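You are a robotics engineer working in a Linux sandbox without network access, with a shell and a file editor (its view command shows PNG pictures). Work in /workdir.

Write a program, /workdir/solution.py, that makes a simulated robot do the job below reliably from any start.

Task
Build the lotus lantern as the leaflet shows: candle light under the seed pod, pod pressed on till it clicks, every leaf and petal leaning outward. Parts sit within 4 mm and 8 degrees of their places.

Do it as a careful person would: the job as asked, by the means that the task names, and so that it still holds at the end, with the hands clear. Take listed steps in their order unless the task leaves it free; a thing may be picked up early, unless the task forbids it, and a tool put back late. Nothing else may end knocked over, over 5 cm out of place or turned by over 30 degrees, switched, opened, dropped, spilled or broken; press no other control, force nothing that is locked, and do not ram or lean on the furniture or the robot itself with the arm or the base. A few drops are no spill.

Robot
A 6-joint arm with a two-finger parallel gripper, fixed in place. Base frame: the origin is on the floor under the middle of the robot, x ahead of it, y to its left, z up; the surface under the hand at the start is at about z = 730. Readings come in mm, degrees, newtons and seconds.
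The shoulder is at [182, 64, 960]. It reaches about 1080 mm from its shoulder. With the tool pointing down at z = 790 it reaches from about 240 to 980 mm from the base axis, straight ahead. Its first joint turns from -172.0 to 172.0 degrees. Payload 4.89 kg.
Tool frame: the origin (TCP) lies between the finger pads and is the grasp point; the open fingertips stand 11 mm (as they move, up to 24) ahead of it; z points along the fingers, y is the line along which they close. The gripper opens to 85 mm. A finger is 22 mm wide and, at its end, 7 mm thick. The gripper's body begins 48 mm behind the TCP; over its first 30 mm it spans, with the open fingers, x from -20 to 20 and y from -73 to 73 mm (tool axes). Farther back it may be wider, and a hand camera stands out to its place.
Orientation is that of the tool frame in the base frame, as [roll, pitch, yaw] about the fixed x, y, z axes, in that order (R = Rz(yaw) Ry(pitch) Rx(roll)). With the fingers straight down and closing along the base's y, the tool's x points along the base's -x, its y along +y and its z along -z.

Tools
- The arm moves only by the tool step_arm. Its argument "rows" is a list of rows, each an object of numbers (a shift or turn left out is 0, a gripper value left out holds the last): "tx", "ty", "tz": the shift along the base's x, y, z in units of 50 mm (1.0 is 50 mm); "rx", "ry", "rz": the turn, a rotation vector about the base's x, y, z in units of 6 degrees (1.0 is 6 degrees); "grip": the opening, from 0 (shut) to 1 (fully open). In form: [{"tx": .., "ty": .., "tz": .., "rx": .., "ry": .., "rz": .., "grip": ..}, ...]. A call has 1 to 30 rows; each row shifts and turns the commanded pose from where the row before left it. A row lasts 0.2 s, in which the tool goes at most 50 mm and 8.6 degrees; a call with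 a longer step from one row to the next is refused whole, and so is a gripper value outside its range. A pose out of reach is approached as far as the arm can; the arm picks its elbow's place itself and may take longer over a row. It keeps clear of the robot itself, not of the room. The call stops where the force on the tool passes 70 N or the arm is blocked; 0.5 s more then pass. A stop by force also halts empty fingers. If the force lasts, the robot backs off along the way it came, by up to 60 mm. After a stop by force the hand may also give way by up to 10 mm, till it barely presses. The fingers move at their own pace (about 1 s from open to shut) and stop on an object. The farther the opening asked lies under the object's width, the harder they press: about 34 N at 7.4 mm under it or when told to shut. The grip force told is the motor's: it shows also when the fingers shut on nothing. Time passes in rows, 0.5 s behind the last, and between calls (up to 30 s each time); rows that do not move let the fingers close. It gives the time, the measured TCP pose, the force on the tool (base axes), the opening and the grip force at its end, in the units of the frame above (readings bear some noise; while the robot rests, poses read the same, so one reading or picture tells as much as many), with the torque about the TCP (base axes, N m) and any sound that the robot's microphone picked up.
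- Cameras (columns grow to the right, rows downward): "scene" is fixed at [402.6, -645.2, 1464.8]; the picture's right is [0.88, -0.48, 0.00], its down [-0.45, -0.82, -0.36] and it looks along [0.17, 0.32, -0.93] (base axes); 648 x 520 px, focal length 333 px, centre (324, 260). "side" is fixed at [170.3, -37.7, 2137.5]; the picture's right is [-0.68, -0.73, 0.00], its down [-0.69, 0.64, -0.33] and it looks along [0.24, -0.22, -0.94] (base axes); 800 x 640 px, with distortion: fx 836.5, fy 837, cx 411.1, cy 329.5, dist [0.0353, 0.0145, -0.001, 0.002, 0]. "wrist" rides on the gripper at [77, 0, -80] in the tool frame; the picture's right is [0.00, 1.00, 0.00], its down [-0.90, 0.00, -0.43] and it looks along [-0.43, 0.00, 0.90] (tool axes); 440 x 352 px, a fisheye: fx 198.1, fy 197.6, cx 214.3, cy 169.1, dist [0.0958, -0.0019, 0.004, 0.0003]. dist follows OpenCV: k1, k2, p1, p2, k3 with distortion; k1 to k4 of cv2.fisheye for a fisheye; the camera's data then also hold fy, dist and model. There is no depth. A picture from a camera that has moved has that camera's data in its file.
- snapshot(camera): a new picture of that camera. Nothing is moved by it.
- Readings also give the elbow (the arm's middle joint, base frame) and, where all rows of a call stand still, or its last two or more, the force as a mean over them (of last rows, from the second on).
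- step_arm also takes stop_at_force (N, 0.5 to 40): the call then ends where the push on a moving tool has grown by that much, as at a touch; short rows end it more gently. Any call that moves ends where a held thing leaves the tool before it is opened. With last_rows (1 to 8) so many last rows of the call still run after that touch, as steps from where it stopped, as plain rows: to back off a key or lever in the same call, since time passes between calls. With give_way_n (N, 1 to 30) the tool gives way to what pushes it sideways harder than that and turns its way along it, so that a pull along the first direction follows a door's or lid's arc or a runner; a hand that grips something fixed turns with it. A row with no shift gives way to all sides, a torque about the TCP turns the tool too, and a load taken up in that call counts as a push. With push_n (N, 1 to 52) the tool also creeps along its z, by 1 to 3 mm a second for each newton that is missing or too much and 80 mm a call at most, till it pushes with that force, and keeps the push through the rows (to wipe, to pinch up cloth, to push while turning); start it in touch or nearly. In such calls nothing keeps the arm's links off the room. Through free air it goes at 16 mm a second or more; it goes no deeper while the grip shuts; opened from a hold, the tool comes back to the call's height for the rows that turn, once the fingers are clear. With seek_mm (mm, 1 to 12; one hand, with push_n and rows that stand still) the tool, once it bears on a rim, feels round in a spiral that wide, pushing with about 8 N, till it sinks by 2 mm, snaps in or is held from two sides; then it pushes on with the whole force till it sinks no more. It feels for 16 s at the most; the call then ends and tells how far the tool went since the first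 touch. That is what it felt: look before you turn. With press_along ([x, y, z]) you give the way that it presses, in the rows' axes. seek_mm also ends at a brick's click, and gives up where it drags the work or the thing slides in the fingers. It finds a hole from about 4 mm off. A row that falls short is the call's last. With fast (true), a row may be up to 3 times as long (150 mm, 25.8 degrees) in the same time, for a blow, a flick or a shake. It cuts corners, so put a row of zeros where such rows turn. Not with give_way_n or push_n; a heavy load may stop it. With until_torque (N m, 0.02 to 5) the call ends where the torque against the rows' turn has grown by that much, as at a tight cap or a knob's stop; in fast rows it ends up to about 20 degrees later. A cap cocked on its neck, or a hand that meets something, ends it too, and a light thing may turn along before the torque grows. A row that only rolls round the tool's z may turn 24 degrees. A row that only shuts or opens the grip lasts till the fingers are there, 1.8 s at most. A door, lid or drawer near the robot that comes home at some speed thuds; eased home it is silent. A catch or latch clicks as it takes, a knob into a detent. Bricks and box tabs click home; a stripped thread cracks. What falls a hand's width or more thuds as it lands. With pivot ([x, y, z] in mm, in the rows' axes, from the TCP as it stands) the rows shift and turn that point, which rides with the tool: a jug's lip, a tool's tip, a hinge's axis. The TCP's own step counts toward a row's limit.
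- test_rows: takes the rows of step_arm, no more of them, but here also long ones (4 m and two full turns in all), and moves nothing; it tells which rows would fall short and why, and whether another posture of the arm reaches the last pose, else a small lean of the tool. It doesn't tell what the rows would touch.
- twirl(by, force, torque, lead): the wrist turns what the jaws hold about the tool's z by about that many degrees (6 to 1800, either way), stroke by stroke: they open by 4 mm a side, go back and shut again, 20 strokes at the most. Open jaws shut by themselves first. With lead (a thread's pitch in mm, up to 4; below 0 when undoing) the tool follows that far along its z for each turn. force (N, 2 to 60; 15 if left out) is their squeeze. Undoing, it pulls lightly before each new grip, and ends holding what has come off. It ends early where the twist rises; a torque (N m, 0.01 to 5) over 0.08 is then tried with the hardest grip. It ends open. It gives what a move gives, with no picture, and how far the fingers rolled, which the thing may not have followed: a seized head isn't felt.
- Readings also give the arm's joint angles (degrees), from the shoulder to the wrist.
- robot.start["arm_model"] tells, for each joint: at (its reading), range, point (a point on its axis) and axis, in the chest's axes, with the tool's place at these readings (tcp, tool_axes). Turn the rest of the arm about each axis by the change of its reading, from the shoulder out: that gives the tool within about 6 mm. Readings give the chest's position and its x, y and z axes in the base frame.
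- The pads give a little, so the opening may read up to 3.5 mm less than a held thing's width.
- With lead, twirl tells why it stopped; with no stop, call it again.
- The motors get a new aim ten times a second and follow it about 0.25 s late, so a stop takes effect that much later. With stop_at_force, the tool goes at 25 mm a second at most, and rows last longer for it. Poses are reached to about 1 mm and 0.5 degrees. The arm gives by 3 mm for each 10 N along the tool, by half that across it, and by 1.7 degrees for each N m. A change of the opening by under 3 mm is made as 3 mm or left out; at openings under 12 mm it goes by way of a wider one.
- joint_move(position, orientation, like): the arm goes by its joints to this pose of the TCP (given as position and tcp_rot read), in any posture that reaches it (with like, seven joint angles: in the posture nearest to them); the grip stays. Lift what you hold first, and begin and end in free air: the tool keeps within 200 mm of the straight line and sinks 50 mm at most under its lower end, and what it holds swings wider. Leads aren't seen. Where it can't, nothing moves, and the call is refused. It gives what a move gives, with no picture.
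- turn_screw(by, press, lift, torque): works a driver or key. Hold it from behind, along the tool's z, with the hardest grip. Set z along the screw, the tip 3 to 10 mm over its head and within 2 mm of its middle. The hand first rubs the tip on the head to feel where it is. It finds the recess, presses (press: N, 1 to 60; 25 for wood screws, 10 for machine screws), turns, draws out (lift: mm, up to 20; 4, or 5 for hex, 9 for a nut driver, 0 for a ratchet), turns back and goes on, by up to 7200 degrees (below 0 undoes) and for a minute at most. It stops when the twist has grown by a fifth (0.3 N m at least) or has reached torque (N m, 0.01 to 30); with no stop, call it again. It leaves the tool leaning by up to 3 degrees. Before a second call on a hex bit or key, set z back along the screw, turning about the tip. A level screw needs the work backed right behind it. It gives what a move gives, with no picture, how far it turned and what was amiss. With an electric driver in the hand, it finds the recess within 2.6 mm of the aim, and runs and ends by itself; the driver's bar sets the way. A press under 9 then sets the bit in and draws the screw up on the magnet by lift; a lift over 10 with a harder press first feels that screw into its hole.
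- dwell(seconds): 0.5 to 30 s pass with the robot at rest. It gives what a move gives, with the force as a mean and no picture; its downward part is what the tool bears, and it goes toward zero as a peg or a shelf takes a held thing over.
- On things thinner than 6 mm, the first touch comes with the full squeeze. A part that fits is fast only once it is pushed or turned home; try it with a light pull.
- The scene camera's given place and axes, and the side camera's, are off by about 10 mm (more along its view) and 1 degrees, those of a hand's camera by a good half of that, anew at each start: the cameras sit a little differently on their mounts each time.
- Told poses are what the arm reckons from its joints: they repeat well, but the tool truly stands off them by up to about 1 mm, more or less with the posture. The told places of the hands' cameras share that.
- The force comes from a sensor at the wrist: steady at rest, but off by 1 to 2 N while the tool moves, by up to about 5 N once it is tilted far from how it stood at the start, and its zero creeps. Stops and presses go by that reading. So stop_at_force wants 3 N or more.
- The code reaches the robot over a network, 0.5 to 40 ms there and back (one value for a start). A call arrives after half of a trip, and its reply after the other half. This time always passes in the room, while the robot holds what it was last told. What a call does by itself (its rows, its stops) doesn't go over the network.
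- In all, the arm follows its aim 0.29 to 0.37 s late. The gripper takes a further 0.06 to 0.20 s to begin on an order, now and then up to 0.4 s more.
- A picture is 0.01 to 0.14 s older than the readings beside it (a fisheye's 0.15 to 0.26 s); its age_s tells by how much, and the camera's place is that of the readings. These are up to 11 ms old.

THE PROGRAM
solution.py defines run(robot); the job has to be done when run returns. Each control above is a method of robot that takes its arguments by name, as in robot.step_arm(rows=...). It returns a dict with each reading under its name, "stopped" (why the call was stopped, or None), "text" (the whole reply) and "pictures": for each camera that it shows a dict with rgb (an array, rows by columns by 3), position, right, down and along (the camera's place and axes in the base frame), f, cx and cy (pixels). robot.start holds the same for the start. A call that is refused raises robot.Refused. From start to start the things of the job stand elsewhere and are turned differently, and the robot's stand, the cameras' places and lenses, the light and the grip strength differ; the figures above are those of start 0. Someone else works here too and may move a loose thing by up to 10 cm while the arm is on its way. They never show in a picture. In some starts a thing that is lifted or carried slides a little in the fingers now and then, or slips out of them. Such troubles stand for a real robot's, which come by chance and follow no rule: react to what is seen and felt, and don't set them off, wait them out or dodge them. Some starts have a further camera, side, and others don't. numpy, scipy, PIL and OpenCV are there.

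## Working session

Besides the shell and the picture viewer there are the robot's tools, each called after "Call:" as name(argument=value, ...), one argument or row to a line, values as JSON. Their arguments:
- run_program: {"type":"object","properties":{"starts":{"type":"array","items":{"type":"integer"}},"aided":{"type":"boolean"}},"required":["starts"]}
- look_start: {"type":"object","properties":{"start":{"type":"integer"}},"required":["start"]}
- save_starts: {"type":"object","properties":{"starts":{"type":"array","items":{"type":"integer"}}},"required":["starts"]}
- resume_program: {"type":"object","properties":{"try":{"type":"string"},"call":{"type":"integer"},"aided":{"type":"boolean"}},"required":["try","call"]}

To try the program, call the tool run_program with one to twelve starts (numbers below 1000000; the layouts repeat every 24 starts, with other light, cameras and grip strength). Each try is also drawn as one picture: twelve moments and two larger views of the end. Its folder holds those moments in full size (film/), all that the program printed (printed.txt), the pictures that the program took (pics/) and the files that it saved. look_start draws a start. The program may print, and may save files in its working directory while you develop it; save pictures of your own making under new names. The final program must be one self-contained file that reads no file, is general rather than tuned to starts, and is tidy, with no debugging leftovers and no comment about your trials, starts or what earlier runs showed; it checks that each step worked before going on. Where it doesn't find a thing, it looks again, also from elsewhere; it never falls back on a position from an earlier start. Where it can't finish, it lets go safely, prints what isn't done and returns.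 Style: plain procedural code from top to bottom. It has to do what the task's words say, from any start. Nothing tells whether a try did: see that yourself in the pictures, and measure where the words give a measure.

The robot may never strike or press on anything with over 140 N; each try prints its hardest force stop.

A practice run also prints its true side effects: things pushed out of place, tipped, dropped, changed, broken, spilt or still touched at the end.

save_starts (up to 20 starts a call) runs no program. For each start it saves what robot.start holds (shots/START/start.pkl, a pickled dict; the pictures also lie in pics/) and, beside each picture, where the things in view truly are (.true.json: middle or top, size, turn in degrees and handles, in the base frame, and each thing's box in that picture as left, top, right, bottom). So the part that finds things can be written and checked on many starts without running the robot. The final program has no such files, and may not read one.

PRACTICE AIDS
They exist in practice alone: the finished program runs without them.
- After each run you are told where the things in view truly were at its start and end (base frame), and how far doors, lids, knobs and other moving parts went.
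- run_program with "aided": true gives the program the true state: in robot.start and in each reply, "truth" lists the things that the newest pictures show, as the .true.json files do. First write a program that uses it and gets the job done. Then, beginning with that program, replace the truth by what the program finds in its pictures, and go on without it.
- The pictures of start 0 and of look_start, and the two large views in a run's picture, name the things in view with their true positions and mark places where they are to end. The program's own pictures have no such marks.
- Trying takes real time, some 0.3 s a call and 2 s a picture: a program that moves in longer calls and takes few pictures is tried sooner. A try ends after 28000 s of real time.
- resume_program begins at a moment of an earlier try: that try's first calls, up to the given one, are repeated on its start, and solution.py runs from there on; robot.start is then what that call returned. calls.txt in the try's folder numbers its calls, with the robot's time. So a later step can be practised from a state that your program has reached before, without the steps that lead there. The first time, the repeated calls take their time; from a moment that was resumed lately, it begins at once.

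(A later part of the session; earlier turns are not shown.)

```bash
cd /workdir && cat src/d_vision.py src/e_find.py
```

```text
# ---------------------------------------------------------------- pictures

def tones(rgb):
    """Logarithmic magenta-to-green, blue-to-red and brightness: light and colour casts only shift them."""
    mix = np.array([[1, -2, 1], [-1, 0, 1], [0, 1, 0]], np.float32)
    return np.log(rgb.astype(np.float32) + 10) @ mix.T


def ramp(values, low, high):
    return np.clip((values - low) / (high - low), 0, 1)


def mount(job, view):
    """Places a wrist picture by the tool's pose, and marks the pixels that the hand leaves clear."""
    view["pose"] = view["tool"] @ job["eye"]
    lit = cv2.blur(view["rgb"].max(2), (5, 5)) > 6
    clear = cv2.erode(lit.astype(np.uint8), np.ones((9, 9)), borderValue=0)
    for piece in hand_pieces(view["width"]):
        for side in (1, -1):
            pixels = project(view, corners(piece) * (1, side, 1), job["eye"])
            cv2.fillConvexPoly(clear, cv2.convexHull(np.round(pixels).astype(np.int32)), 0)
    view["clear"] = cv2.erode(clear, np.ones((5, 5)))
    return view


def cross_lines(view, points, tangents, outward):
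    """For points of an outline: their pixels, the way out across it, and its pixels per mm along x, y and z."""
    pixels = project(view, points + np.vstack([np.zeros(3), np.eye(3) * 0.1])[:, None])
    slopes = np.moveaxis(pixels[1:] - pixels[0], 0, -1) * 10
    along = unit(np.einsum("nij,nj->ni", slopes, tangents))
    normals = along[:, ::-1] * (1, -1)
    rates = np.einsum("ni,nij->nj", normals, slopes)
    sign = np.sign((rates * outward).sum(1))[:, None]
    return pixels[0], normals * sign, rates * sign


def profiles(view, pixels, normals, offsets):
    """The colours at offsets along each normal."""
    spots = (pixels[:, None] + normals[:, None] * offsets[..., None]).astype(np.float32)
    return cv2.remap(view["rgb"], spots, None, cv2.INTER_CUBIC).astype(np.float32)


def peaks(scores, offsets):
    """Where each row of scores is highest, between the steps, and how high."""
    best = np.clip(scores.argmax(1), 1, len(offsets) - 2)
    before, top, after = (scores[np.arange(len(best)), best + k] for k in (-1, 0, 1))
    between = np.clip(0.5 * (after - before) / np.maximum(2 * top - before - after, 1e-6), -1, 1)
    return offsets[best] + between * (offsets[1] - offsets[0]), top * (top >= np.maximum(before, after))


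def motion_rows(points, rates, centre):
    """How a small shift and a turn about the centre move outline points across the outline."""
    return np.c_[rates, np.radians(np.cross(points - centre, rates))]


def solve(rows, misses, weights, noise, held_rows, held_misses):
    """The step that best makes up for the misses; those far beyond the noise count for little."""
    step = np.zeros(rows.shape[1])
    for _ in range(4):
        trust = weights / (1 + ((misses - rows @ step) / noise) ** 2)
        step = np.linalg.solve((rows.T * trust) @ rows + held_rows.T @ held_rows,
                               (rows.T * trust) @ misses + held_rows.T @ held_misses)
    return step


def nudge(pose, centre, step):
    return shift(*step[:3]) @ about(centre, turn(*step[3:6])) @ pose


# ---------------------------------------------------------------- the base

def top_view(view, image, middle, half, pitch):
    """The image laid on the level square about a point, and the places of its cells."""
    steps = np.arange(-half, half + 0.1, pitch)
    cells = (middle + grid(steps, steps, [0])).reshape(len(steps), len(steps), 3)
    return sample(image, project(view, cells)), cells


def spot_base(views, middle, half, count):
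    """Likely places of the base: green discs of its size with plain bench around them."""
    radius = np.hypot(*np.mgrid[-30:31, -30:31]) * 4
    disc, band = radius < 86, (radius > 96) & (radius < 120)
    total = 0
    for view in views:
        rgb, cells = top_view(view, view["rgb"], np.r_[middle[:2], TABLE + 18], half, 4.0)
        tone, lit = tones(rgb), rgb.sum(2) > 45
        tone -= np.median(tone[lit & (np.linalg.norm(cells - middle, axis=2) < 600)], axis=0)
        green = lit & (tone[..., 1] - tone[..., 0] > 0.6) & (tone[..., 0] < -0.2)
        score = cv2.filter2D(green.astype(np.float32), -1, disc / disc.sum() - band / band.sum(), borderType=0)
        total = total + score * (2 if view["fisheye"] else 1)
    places = []
    for _ in range(count):
        places.append(cells[np.unravel_index(total.argmax(), total.shape)] - 18 * UP)
        total[np.linalg.norm(cells - places[-1], axis=2) < 150] = -9
    return places


def goldness(rgb):
    return rgb[..., 0].astype(np.float32) - 0.5 * rgb[..., 2].astype(np.float32)


def guess_base(view, place, reach):
    """The pose near a place that lays the most socket rims on gold."""
    points, _, outward = SOCKET_EDGES
    gold = np.log(np.maximum(goldness(view["rgb"]), 0) + 25)
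    gold = cv2.GaussianBlur(gold, (0, 0), 1.2) - cv2.GaussianBlur(gold, (0, 0), 5)
    pose = shift(*place)
    for span, pitch, angles in ((reach, 2.5, np.arange(0, 180, 3.0)), (2.1, 0.7, np.arange(-3, 3.1, 0.75))):
        steps = np.arange(-span, span + 0.1, pitch)
        offsets = grid(steps, steps, [0])
        scores = np.array([sample(gold, project(view, apply(pose @ turn(z=angle), (points - 1.4 * outward)[::3])
                                                + offsets[:, None])).mean(1) for angle in angles])
        angle, offset = np.unravel_index(scores.argmax(), scores.shape)
        pose = shift(*offsets[offset]) @ pose @ turn(z=angles[angle])
    return pose


def rim_edges(view, base, reach):
    """The golden rims' edges in a picture: model points, their rates, how far off they are seen, and weights."""
    points, tangents, outward = SOCKET_EDGES
    points = apply(base, points)
    pixels, normals, rates = cross_lines(view, points, tangents @ base[:3, :3].T, outward @ base[:3, :3].T)
    offsets = np.arange(-reach - 0.5, reach + 0.6, 0.25)
    gold = goldness(profiles(view, pixels, normals, offsets))
    misses, strength = peaks(gold[:, :-4] - gold[:, 4:], offsets[2:-2])
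    return points, rates, misses, ramp(strength, 6, 20) * sample(view["clear"], pixels)


def first_base(job, views, place):
    """Finds the base in each picture by itself, and takes the pose that most of them agree on."""
    guesses = [guess_base(view, place, 25) for view in views]
    doubled = np.exp(2j * np.radians([heading(guess[:3, 0]) for guess in guesses]))
    usual = doubled[np.abs(doubled[:, None] - doubled).sum(1).argmin()]
    middle = np.median([guess[:3, 3] for guess in guesses], axis=0)
    job["base"] = shift(*middle) @ turn(z=np.degrees(np.angle(usual)) / 2)
    return [guess if guess[:3, 0] @ job["base"][:3, 0] > 0 else guess @ turn(z=180) for guess in guesses]


def calibrate(job, views, guesses=()):
    """Fits the base's pose and the wrist camera's mounting to the pictures. Tells how well they agree."""
    held, moved = np.diag([.01, .01, 2, 30, 30, .01, .2, .2, .2, 1, 1, 1]), np.zeros(12)
    for reach in (10.0,) * bool(guesses) + (2.5, 2.5, 2.5, 1.5, 1.5, 1.5):
        rows, misses, weights = [], [], []
        points = apply(job["base"], SOCKET_EDGES[0])
        for number, view in enumerate(views):
            seen, rates, miss, weight = rim_edges(view, guesses[number] if reach > 5 else job["base"], min(reach, 2.5))
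            own = motion_rows(apply(inverse(view["pose"]), points), rates @ view["pose"][:3, :3], 0)
            rows.append(np.c_[motion_rows(points, rates, job["base"][:3, 3]), -own])
            misses.append(miss + ((seen - points) * rates).sum(1))
            weights.append(weight * (np.abs(seen - points).max() < 25))
        misses, weights = np.concatenate(misses), np.concatenate(weights)
        step = solve(np.vstack(rows), misses, weights, 0.3 * reach, held, -held @ moved)
        moved += step
        job["base"] = nudge(job["base"], job["base"][:3, 3], step)
        job["eye"] = job["eye"] @ shift(*step[6:9]) @ turn(*step[9:])
        for view in views:
            view["pose"] = view["tool"] @ job["eye"]
    return np.mean(weights * (np.abs(misses) < 0.6))


# ---------------------------------------------------------------- finding things

WOOD = np.array([140.0, 106.0, 78.0])  # the bench's colour in neutral light
SURE, LIKELY = 1.1, 0.8  # merits with which a part counts as found
TINTS = {"green": (-0.7, 1.0, -0.3), "pink": (0.6, -1.2, 0.6), "white": (-0.6, 0.0, 1.0),
         "candle": (0.7, -1.2, 0.3), "pod": (0.0, 0.7, -0.9)}


def measure_wood(job, views):
    """The bench's colour around the base; all other colours are judged against it."""
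    spots = apply(job["base"], np.vstack([circle(radius, 0, 90) for radius in range(110, 300, 20)]))
    colours = [sample(view["rgb"], project(view, spots))[sample(view["clear"], project(view, spots)) > 0] for view in views]
    job["wood"] = np.median(tones(np.vstack(colours)), axis=0)
    job["balance"] = (WOOD / np.median(np.vstack(colours), axis=0)).astype(np.float32)


def read_colours(job, view):
    """Adds a map for each colour: 100 where the picture has it, -100 where it hasn't, 0 where it can't tell."""
    magenta, blue, light = np.moveaxis(tones(cv2.GaussianBlur(view["rgb"], (0, 0), 0.6)) - job["wood"], -1, 0)
    wood = ramp(np.abs(magenta), 0.16, 0.08) * ramp(np.abs(blue), 0.26, 0.16) * ramp(light, -0.9, -0.6)
    bench = light[wood * view["clear"] > 0.9]
    light = light - (np.percentile(bench, 45) if len(bench) > 2000 else 0)
    pale = ramp(blue, 0.13, 0.26) * ramp(np.abs(magenta - 0.05), 0.3, 0.15) * ramp(light, -0.65, -0.35)
    shares = {"green": ramp(magenta - 0.5 * light, -0.5, -0.9) * ramp(blue - 0.5 * magenta, 0.35, 0.5),
              "pink": ramp(magenta, 0.11, 0.24) * ramp(blue, -0.35, -0.15) * ramp(light, -1.0, -0.7),
              "white": pale * ramp(np.abs(magenta - 0.05), 0.2, 0.1) * ramp(light, -0.35, -0.05),
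              "yellow": ramp(magenta, -0.12, -0.25) * ramp(blue - 0.5 * magenta, 0.36, 0.24) * ramp(light, -1.0, -0.7),
              "red": ramp(magenta, 0.2, 0.4) * ramp(blue, -0.03, -0.15),
              "dark": ramp(light, -0.3, -0.7) * ramp(np.abs(magenta), 0.4, 0.2),
              "board": 0.5 + wood * np.clip(light - 0.1, -0.5, 0.5), "wood": wood, "pale": pale,
              "edge": cv2.blur(ramp(cv2.morphologyEx(light, cv2.MORPH_GRADIENT, np.ones((3, 3))), 0.04, 0.16), (3, 3))}
    view["maps"] = {name: ((200 * share - 100) * view["clear"]).astype(np.int16) for name, share in shares.items()}
    return view


def motions(steps):
    """Many motions at once, each from a shift and a rotation vector."""
    poses = np.tile(np.eye(4), (len(steps), 1, 1))
    poses[:, :3, :3] = Rotation.from_rotvec(steps[:, 3:], degrees=True).as_matrix()
    poses[:, :3, 3] = steps[:, :3]
    return poses


def apply_all(poses, points):
    return points @ np.swapaxes(poses[..., :3, :3], -1, -2) + poses[..., None, :3, 3]


def best_views(views, point, count):
    """The pictures that show a place nearest and most freely."""
    around = point + circle(28, 0, 8)
    worth = np.array([sample(view["clear"], project(view, around)).mean() ** 2
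                      / np.linalg.norm(view["pose"][:3, 3] - point) for view in views])
    return [views[k] for k in np.argsort(-worth)[:min(count, max(3, np.sum(worth > 0.3 * worth.max())))]]


def likeness(views, shape, poses):
    """For each pose, how well the thing's pattern of colours lies on the pictures: 1 at the best."""
    total, pattern = np.zeros(len(poses)), shape["pattern"]
    for colour, weight, points in pattern:
        points = apply_all(poses, points).astype(np.float32)
        for view in views:
            total += weight * sample(view["maps"][colour], project(view, points)).mean(1)
    return total / (100 * max(len(views), 1) * sum(abs(weight) for _, weight, _ in pattern))


def oddness(shape, poses):
    """How unlikely it is that a part rests like that: sunk into the bench, above it, or far from its usual lie."""
    lowest = apply_all(poses, np.vstack([hull[::1 + len(hull) // 16] for hull in shape["hulls"]]))[..., 2].min(1) - TABLE
    upright = np.maximum(poses[:, 2, :3] @ shape["rest"][2, :3], poses[:, 2, 2])
    return ramp(lowest, -1, -40) + 0.04 * ramp(lowest, 2, 12) + ramp(lowest, 16, 200) + 0.08 * ramp(upright, 1, 0)


def search(views, shape, poses, spread, keep, resting=False):
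    """Improves the most likely of the poses by ever smaller random steps. Gives poses and scores, the best first."""
    chance = np.random.default_rng(1)

    def rate(trials):
        return likeness(views, shape, trials) - (oddness(shape, trials) if resting else 0)

    scores, marks, chosen = rate(poses), apply_all(poses, shape["cloud"][::len(shape["cloud"]) // 8]), []
    for _ in range(keep):
        chosen.append(scores.argmax())
        scores[np.abs(marks - marks[chosen[-1]]).max((1, 2)) < 8 * spread[0]] -= 9
    poses = poses[chosen]
    for size in 0.8 ** np.arange(10):
        steps = chance.normal(size=(24, 6)) * spread * size
        steps = np.vstack([steps, -steps])
        centres = np.array([shift(*apply(pose, shape["centre"])) for pose in poses])
        trials = centres[:, None] @ motions(steps) @ (inverse(centres) @ poses)[:, None]
        order = np.argsort(-rate(trials.reshape(-1, 4, 4)).reshape(keep, -1), axis=1)
        poses = centres @ motions(np.array([.35, .25, .17, .13, .1]) @ steps[order[:, :5]]) @ inverse(centres) @ poses
    scores = rate(poses)
    return poses[np.argsort(-scores)], np.sort(scores)[::-1]


def level_poses(frame, xs, ys, angles):
    return frame @ motions(grid(xs, ys, [0], [0], [0], angles))


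def thing(kind, pose, **more):
    cloud = apply(pose, SHAPES[kind]["cloud"])
    return {"kind": kind, "pose": pose, "cloud": cloud, "tree": cKDTree(cloud),
            "centre": apply(pose, SHAPES[kind]["centre"]), **more}


def find_bench(job, views):
    """The frame of the work place: at the base, with x toward the leaflet. Tells how well the leaflet is seen."""
    poses = np.vstack([level_poses(job["base"] @ turn(z=angle), np.arange(100, 320, 12), np.arange(-120, 121, 30), [0])
                       for angle in range(0, 360, 6)])
    poses, scores = search(views, SHAPES["leaflet"], poses, (5, 12, 0, 0, 0, 2), 3)
    job["bench"] = shift(*job["base"][:3, 3]) @ turn(z=heading(poses[0][:3, 0]))
    job["fixtures"] = [thing("leaflet", poses[0])]
    return scores[0]


def find_fixture(views, kind, poses):
    """A fixed thing, at or near the best of many poses."""
    scores = np.zeros(len(poses))
    _, patches = np.unique(np.round((poses[:, :2, 3] - poses[0, :2, 3]) / 120), axis=0, return_inverse=True)
    for patch in range(patches.max() + 1):
        within = patches.ravel() == patch
        scores[within] = likeness(best_views(views, poses[within, :3, 3].mean(0), 5), SHAPES[kind], poses[within])
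    poses = poses[np.argsort(-scores)[:100]]
    poses, scores = search(best_views(views, poses[0][:3, 3], 8), SHAPES[kind], poses, (3, 4, 0, 0, 0, 1.2), 4)
    return thing(kind, poses[0], score=scores[0])


def find_fixtures(job, views):
    """The leaflet, the leaflet and the stand of the kit beside it, and the three racks."""
    leaflet, bench = job["fixtures"][0]["pose"], job["bench"]
    theirs = find_fixture(views, "leaflet", level_poses(leaflet, [0], np.r_[-900:-440:15, 440:900:15], [0]))
    side = np.sign(apply(inverse(bench), theirs["centre"])[1])
    stand = find_fixture(views, "stand", level_poses(bench, np.arange(-60, 61, 3), side * np.arange(380, 580, 3), [0]))
    job["fixtures"] = [find_fixture(views, "leaflet", leaflet[None]), theirs, stand]
    poses = level_poses(bench, np.arange(-100, 101, 7), np.arange(-420, 421, 10), np.arange(-12, 13, 4))
    for kind in ("pink rack", "white rack", "green rack"):
        poses = poses[job["fixtures"][-1]["tree"].query(poses[:, :3, 3], distance_upper_bound=25)[0] > 25]
        job["fixtures"].append(find_fixture(views, kind, poses))


def find_table(job, views):
    """The bare places on the bench this side of the other kit, and the stretch of the bench that they span."""
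    cells, theirs = grid(np.arange(-560, 480, 8), np.arange(-680, 681, 8), [0]), job["fixtures"][2]["centre"]
    cells = apply(job["bench"], cells[cells[:, 1] / apply(inverse(job["bench"]), theirs)[1] < 1.05]).astype(np.float32)
    job["bare"] = cKDTree(cells[chart(views, cells, ["wood"])[0] > 0.2])
    job["table"] = Delaunay(cv2.convexHull(job["bare"].data[:, :2].astype(np.float32))[:, 0])


def silhouette(view, corners, pitch):
    """Points along the outline of a convex body in a picture, with the ways along it and out of it."""
    ends = corners[cv2.convexHull(project(view, corners).astype(np.float32), returnPoints=False)[:, 0]]
    ways = np.roll(ends, -1, 0) - ends
    lengths = np.linalg.norm(ways, axis=1)
    marks = np.arange(pitch / 2, lengths.sum(), pitch)
    side = np.searchsorted(np.cumsum(lengths), marks)
    points = ends[side] + unit(ways[side]) * (marks - (np.cumsum(lengths) - lengths)[side])[:, None]
    outward = unit(np.cross(ways[side], points - view["pose"][:3, 3]))
    return points, unit(ways[side]), outward * np.sign(((points - corners.mean(0)) * outward).sum(1))[:, None]


def beside(view, points, corners, margin):
    """Which of the points show outside a convex body's outline, by some pixels."""
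    outline = cv2.convexHull(project(view, corners).astype(np.float32))
    return np.array([cv2.pointPolygonTest(outline, pixel, True) < -margin for pixel in project(view, points)], bool)


def unhidden(view, points, others):
    """Which of the points no other thing hides from the camera; others is a tree of those things' points."""
    clear = sample(view["clear"], project(view, points)) > 0
    if others is None:
        return clear
    rays = points[:, None] + unit(view["pose"][:3, 3] - points)[:, None] * np.arange(4, 100, 4.0)[:, None]
    return clear & np.isinf(others.query(rays, distance_upper_bound=2.8)[0]).all(1)


def edges(job, view, kind, pose, reach, others):
    """A part's edges in a picture: model points, their rates, how far off they are seen, weights, and their sort."""
    shape, camera = SHAPES[kind], apply(inverse(pose), view["pose"][:3, 3])
    if kind in RINGS:
        tab = shape["tab"] * (np.sign(camera[0]), 1, 1)
        free = beside(view, apply(pose, tab[0]), apply(pose, shape["rim"][0]), 2)
        lines = {"tab": tab[:, (tab[2] @ unit(camera) < 0.15) & free], "rim": shape["rim"], "rib": shape["rib"]}
        lines = {sort: (apply(pose, each[0]), *each[1:] @ pose[:3, :3].T) for sort, each in lines.items()}
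    else:
        hulls = [apply(pose, hull) for hull in shape["hulls"]]
        outlines = [np.array(silhouette(view, hull, 3.5)) for hull in hulls]
        lines = {"solid": np.hstack([each[:, beside(view, each[0], other, 1)] for each, other in zip(outlines, hulls[::-1])])}
    points, tangents, outward = (np.vstack(each) for each in zip(*lines.values()))
    sorts = np.repeat(list(lines), [len(each[0]) for each in lines.values()])
    pixels, normals, rates = cross_lines(view, points, tangents, outward)
    scale = np.linalg.norm(rates, axis=1)
    shown = unhidden(view, points, others) & ((rates * outward).sum(1) > 0.3 * scale)
    offsets, wire = np.arange(-reach, reach + 0.1, 0.25), (WIRE * scale * (sorts == "rim"))[:, None]

    def colours(extra):
        return profiles(view, pixels, normals, offsets + extra) * job["balance"]

    inner, outer = colours(-wire - 0.6) - colours(-wire + 0.6), colours(wire - 0.6) - colours(wire + 0.6)
    paler = np.maximum(outer @ TINTS["white"], 0)
    left, right = colours(-1.3), colours(1.3)
    scores = {"solid": inner @ TINTS[kind],
              "tab": np.linalg.norm(outer, axis=2) * 0.4 + paler,
              "rim": np.linalg.norm(outer, axis=2) * 0.3 + paler if kind == "white" else inner @ TINTS[kind] + 0.3 * paler,
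              "rib": 0.4 * (np.linalg.norm(2 * colours(0) - left - right, axis=2) - np.linalg.norm(left - right, axis=2))}
    scores = np.select([(sorts == sort)[:, None] for sort in scores], list(scores.values()))
    misses, strength = peaks(scores * (1 - 0.35 * (offsets / reach) ** 2), offsets)
    misses -= np.where(sorts == "rim", -0.29 if kind == "white" else 0.07, 0.08 * (sorts == "tab"))
    return [each[shown] for each in (points, rates, misses, ramp(strength, 3, 10), sorts)]


def refine(job, views, kind, pose, others=None, reaches=(3.0, 2.0, 1.5, 1.5), prior=None):
    """Fits a part's edges to the pictures. Gives its pose and the share of its edges that are seen where they belong."""
    held, moved = np.diag([.1, .1, .1, .1, .1, .1]) if prior is None else prior, np.zeros(6)
    for reach in reaches:
        found = [edges(job, view, kind, pose, reach, others) for view in views]
        points, rates, misses, weights, sorts = (np.concatenate(each) for each in zip(*found))
        centre = apply(pose, SHAPES[kind]["centre"])
        rows = motion_rows(points, rates, centre)
        step = solve(rows, misses, weights, 0.25 * reach, held, -held @ moved)
        pose, moved = nudge(pose, centre, step), moved + step
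    agreed = weights * ramp(np.abs(misses - rows @ step), 0.9, 0.4)
    return pose, agreed.sum() / max(len(agreed), (35 if kind in RINGS else 15) * min(len(views), 3))


def without(views, things, colours):
    """The pictures with what the things cover taken out of some of their colour maps."""
    hulls = [apply(each["pose"], hull) for each in things for hull in SHAPES[each["kind"]]["hulls"]]
    rest = []
    for view in views:
        mask = np.zeros_like(view["clear"])
        for hull in hulls:
            if ((hull - view["pose"][:3, 3]) @ view["pose"][:3, 2]).min() > 0:
                cv2.fillConvexPoly(mask, cv2.convexHull(np.round(project(view, hull)).astype(np.int32)), 1)
        mask = cv2.dilate(mask, np.ones((3, 3))) > 0
        maps = {colour: np.where(mask, np.int16(-10), view["maps"][colour]) for colour in colours if mask.any()}
        rest.append(dict(view, maps=view["maps"] | maps))
    return rest


def tree_near(things, point, reach):
    clouds = [other["cloud"][np.abs(other["cloud"] - point).max(1) < reach] for other in things]
    return cKDTree(np.vstack(clouds + [np.zeros(3)]), balanced_tree=False)


def lying_poses(kind, place, count, scatter=4.0):
    """Random ways for a part to lie or stand with its middle near a place."""
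    shape, chance = SHAPES[kind], np.random.default_rng(2)
    if kind in RINGS:
        ways = [(shape["rest"], 4), (shape["rest"], 20), (shape["rest"], 20), (shape["rest"], 45), (np.eye(4), 3),
                (shape["overturned"], 4), (shape["overturned"], 35)]
    else:
        ways = [(np.eye(4), 0), (turn(y=90), 5)]
    poses = []
    for attitude, wobble in ways:
        steps = chance.normal(size=(count, 6)) * (1, 1, 1.5, 0, 0, 0) * scatter
        steps[:, 5] = np.arange(count) * 360 / count
        poses.append(motions(steps) @ motions(chance.normal(size=(count, 6)) * (0, 0, 0, wobble, wobble, 0)) @ attitude)
    return shift(*place) @ np.vstack(poses) @ shift(*-shape["centre"])


def chart(views, cells, colours):
    """For each colour, how much the pictures agree that the places have it: from -1 (not, or unseen) to 1."""
    sums, weights = -25, 0.25
    for view in views:
        pixels = project(view, cells)
        weight = np.minimum(330 / np.linalg.norm(cells - view["pose"][:3, 3].astype(np.float32), axis=-1), 1) ** 3
        sums = sums + weight * np.array([sample(view["maps"][colour], pixels) for colour in colours])
        weights = weights + weight * sample(view["clear"], pixels)
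    return sums / (100 * weights)


def fit_part(job, views, kind, place, others):
    """The best pose for a part near a place, and its merit: its likeness plus the share of its edges that are seen."""
    shape = SHAPES[kind]
    poses, scores = search(views[:4], shape, lying_poses(kind, place, 300, 7.0), (2.5, 2.5, 2.5, 8, 8, 8), 6, True)
    centre = apply(poses[0], shape["centre"])
    poses = np.vstack([poses, lying_poses(kind, centre, 200, 2.5)])
    poses, scores = search(views, shape, poses, (1.5, 1.5, 1.5, 6, 6, 6), 5, True)
    fits = [refine(job, views, kind, pose, others) for pose in poses[scores > scores[0] - 0.08][:4]]
    if kind in RINGS:
        fits.append(refine(job, views, kind, max(fits, key=lambda fit: fit[1])[0] @ shape["flip"], others))
    poses, qualities = (np.array(each) for each in zip(*fits))
    merits = likeness(views, shape, poses) - oddness(shape, poses) + qualities
    return poses[merits.argmax()], merits.max()


def find_parts(job, views, known, middle, half, least):
    """Adds to the known parts those that show with the least merit, in a rectangle about a place on the bench."""
    parts = list(known)
    if len(parts) == sum(COUNTS.values()):
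        return parts
    axes = [np.arange(-h, h + 1, 6.0) for h in half] + [np.r_[6:80:11, 88:140:16]]
    frame = shift(*middle[:2], TABLE) @ turn(z=heading(job["bench"][:3, 0]))
    cells = apply(frame, grid(*axes)).astype(np.float32).reshape(*map(len, axes), 3)
    possible = job["table"].find_simplex(cells[..., :2]) >= 0
    for leaflet in job["fixtures"][:2]:
        x, y, _ = np.moveaxis(apply(inverse(leaflet["pose"] @ turn(y=LEAFLET_LEAN)), cells), -1, 0)
        possible &= (x < -3 - 10 * (cells[..., 2] > TABLE + 20)) | (np.abs(y) > LEAFLET_HALF_WIDTH)
    possible &= (cells[..., 2] < TABLE + 90) | (np.linalg.norm(cells[..., :2] - job["base"][:2, 3], axis=-1) < 150)
    for kind, count in COUNTS.items():
        wanted, found = count - sum(part["kind"] == kind for part in parts), []
        if wanted <= 0:
            continue
        colour = SHAPES[kind]["pattern"][0][0]
        hints = without(views, parts + job["fixtures"][:2] * (kind == "white"), [colour])
        shares = cv2.GaussianBlur(chart(hints, cells, [colour])[0], (0, 0), SHAPES[kind]["width"] / 30)
        shares[~possible] = -1
        trials = 0
        while shares.max() > -0.3 and trials < 2 * wanted + 3 and sum(part["merit"] > SURE for part in found) < wanted:
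            place = cells[np.unravel_index(shares.argmax(), shares.shape)].astype(float)
            shares[np.linalg.norm((cells - place) * (1, 1, 0.7), axis=-1) < 20] = -1
            near = without(best_views(views, place, 6), parts + found, [colour, "pale", "edge"])
            if chart(near, place + circle(6, 0, 6), [colour]).mean() > -0.05:
                trials += 1
                pose, merit = fit_part(job, near, kind, place, tree_near(parts + found + job["fixtures"], place, 130))
                if merit > least:
                    found.append(thing(kind, pose, merit=merit))
        parts += sorted(found, key=lambda part: -part["merit"])[:wanted]
    return parts
```

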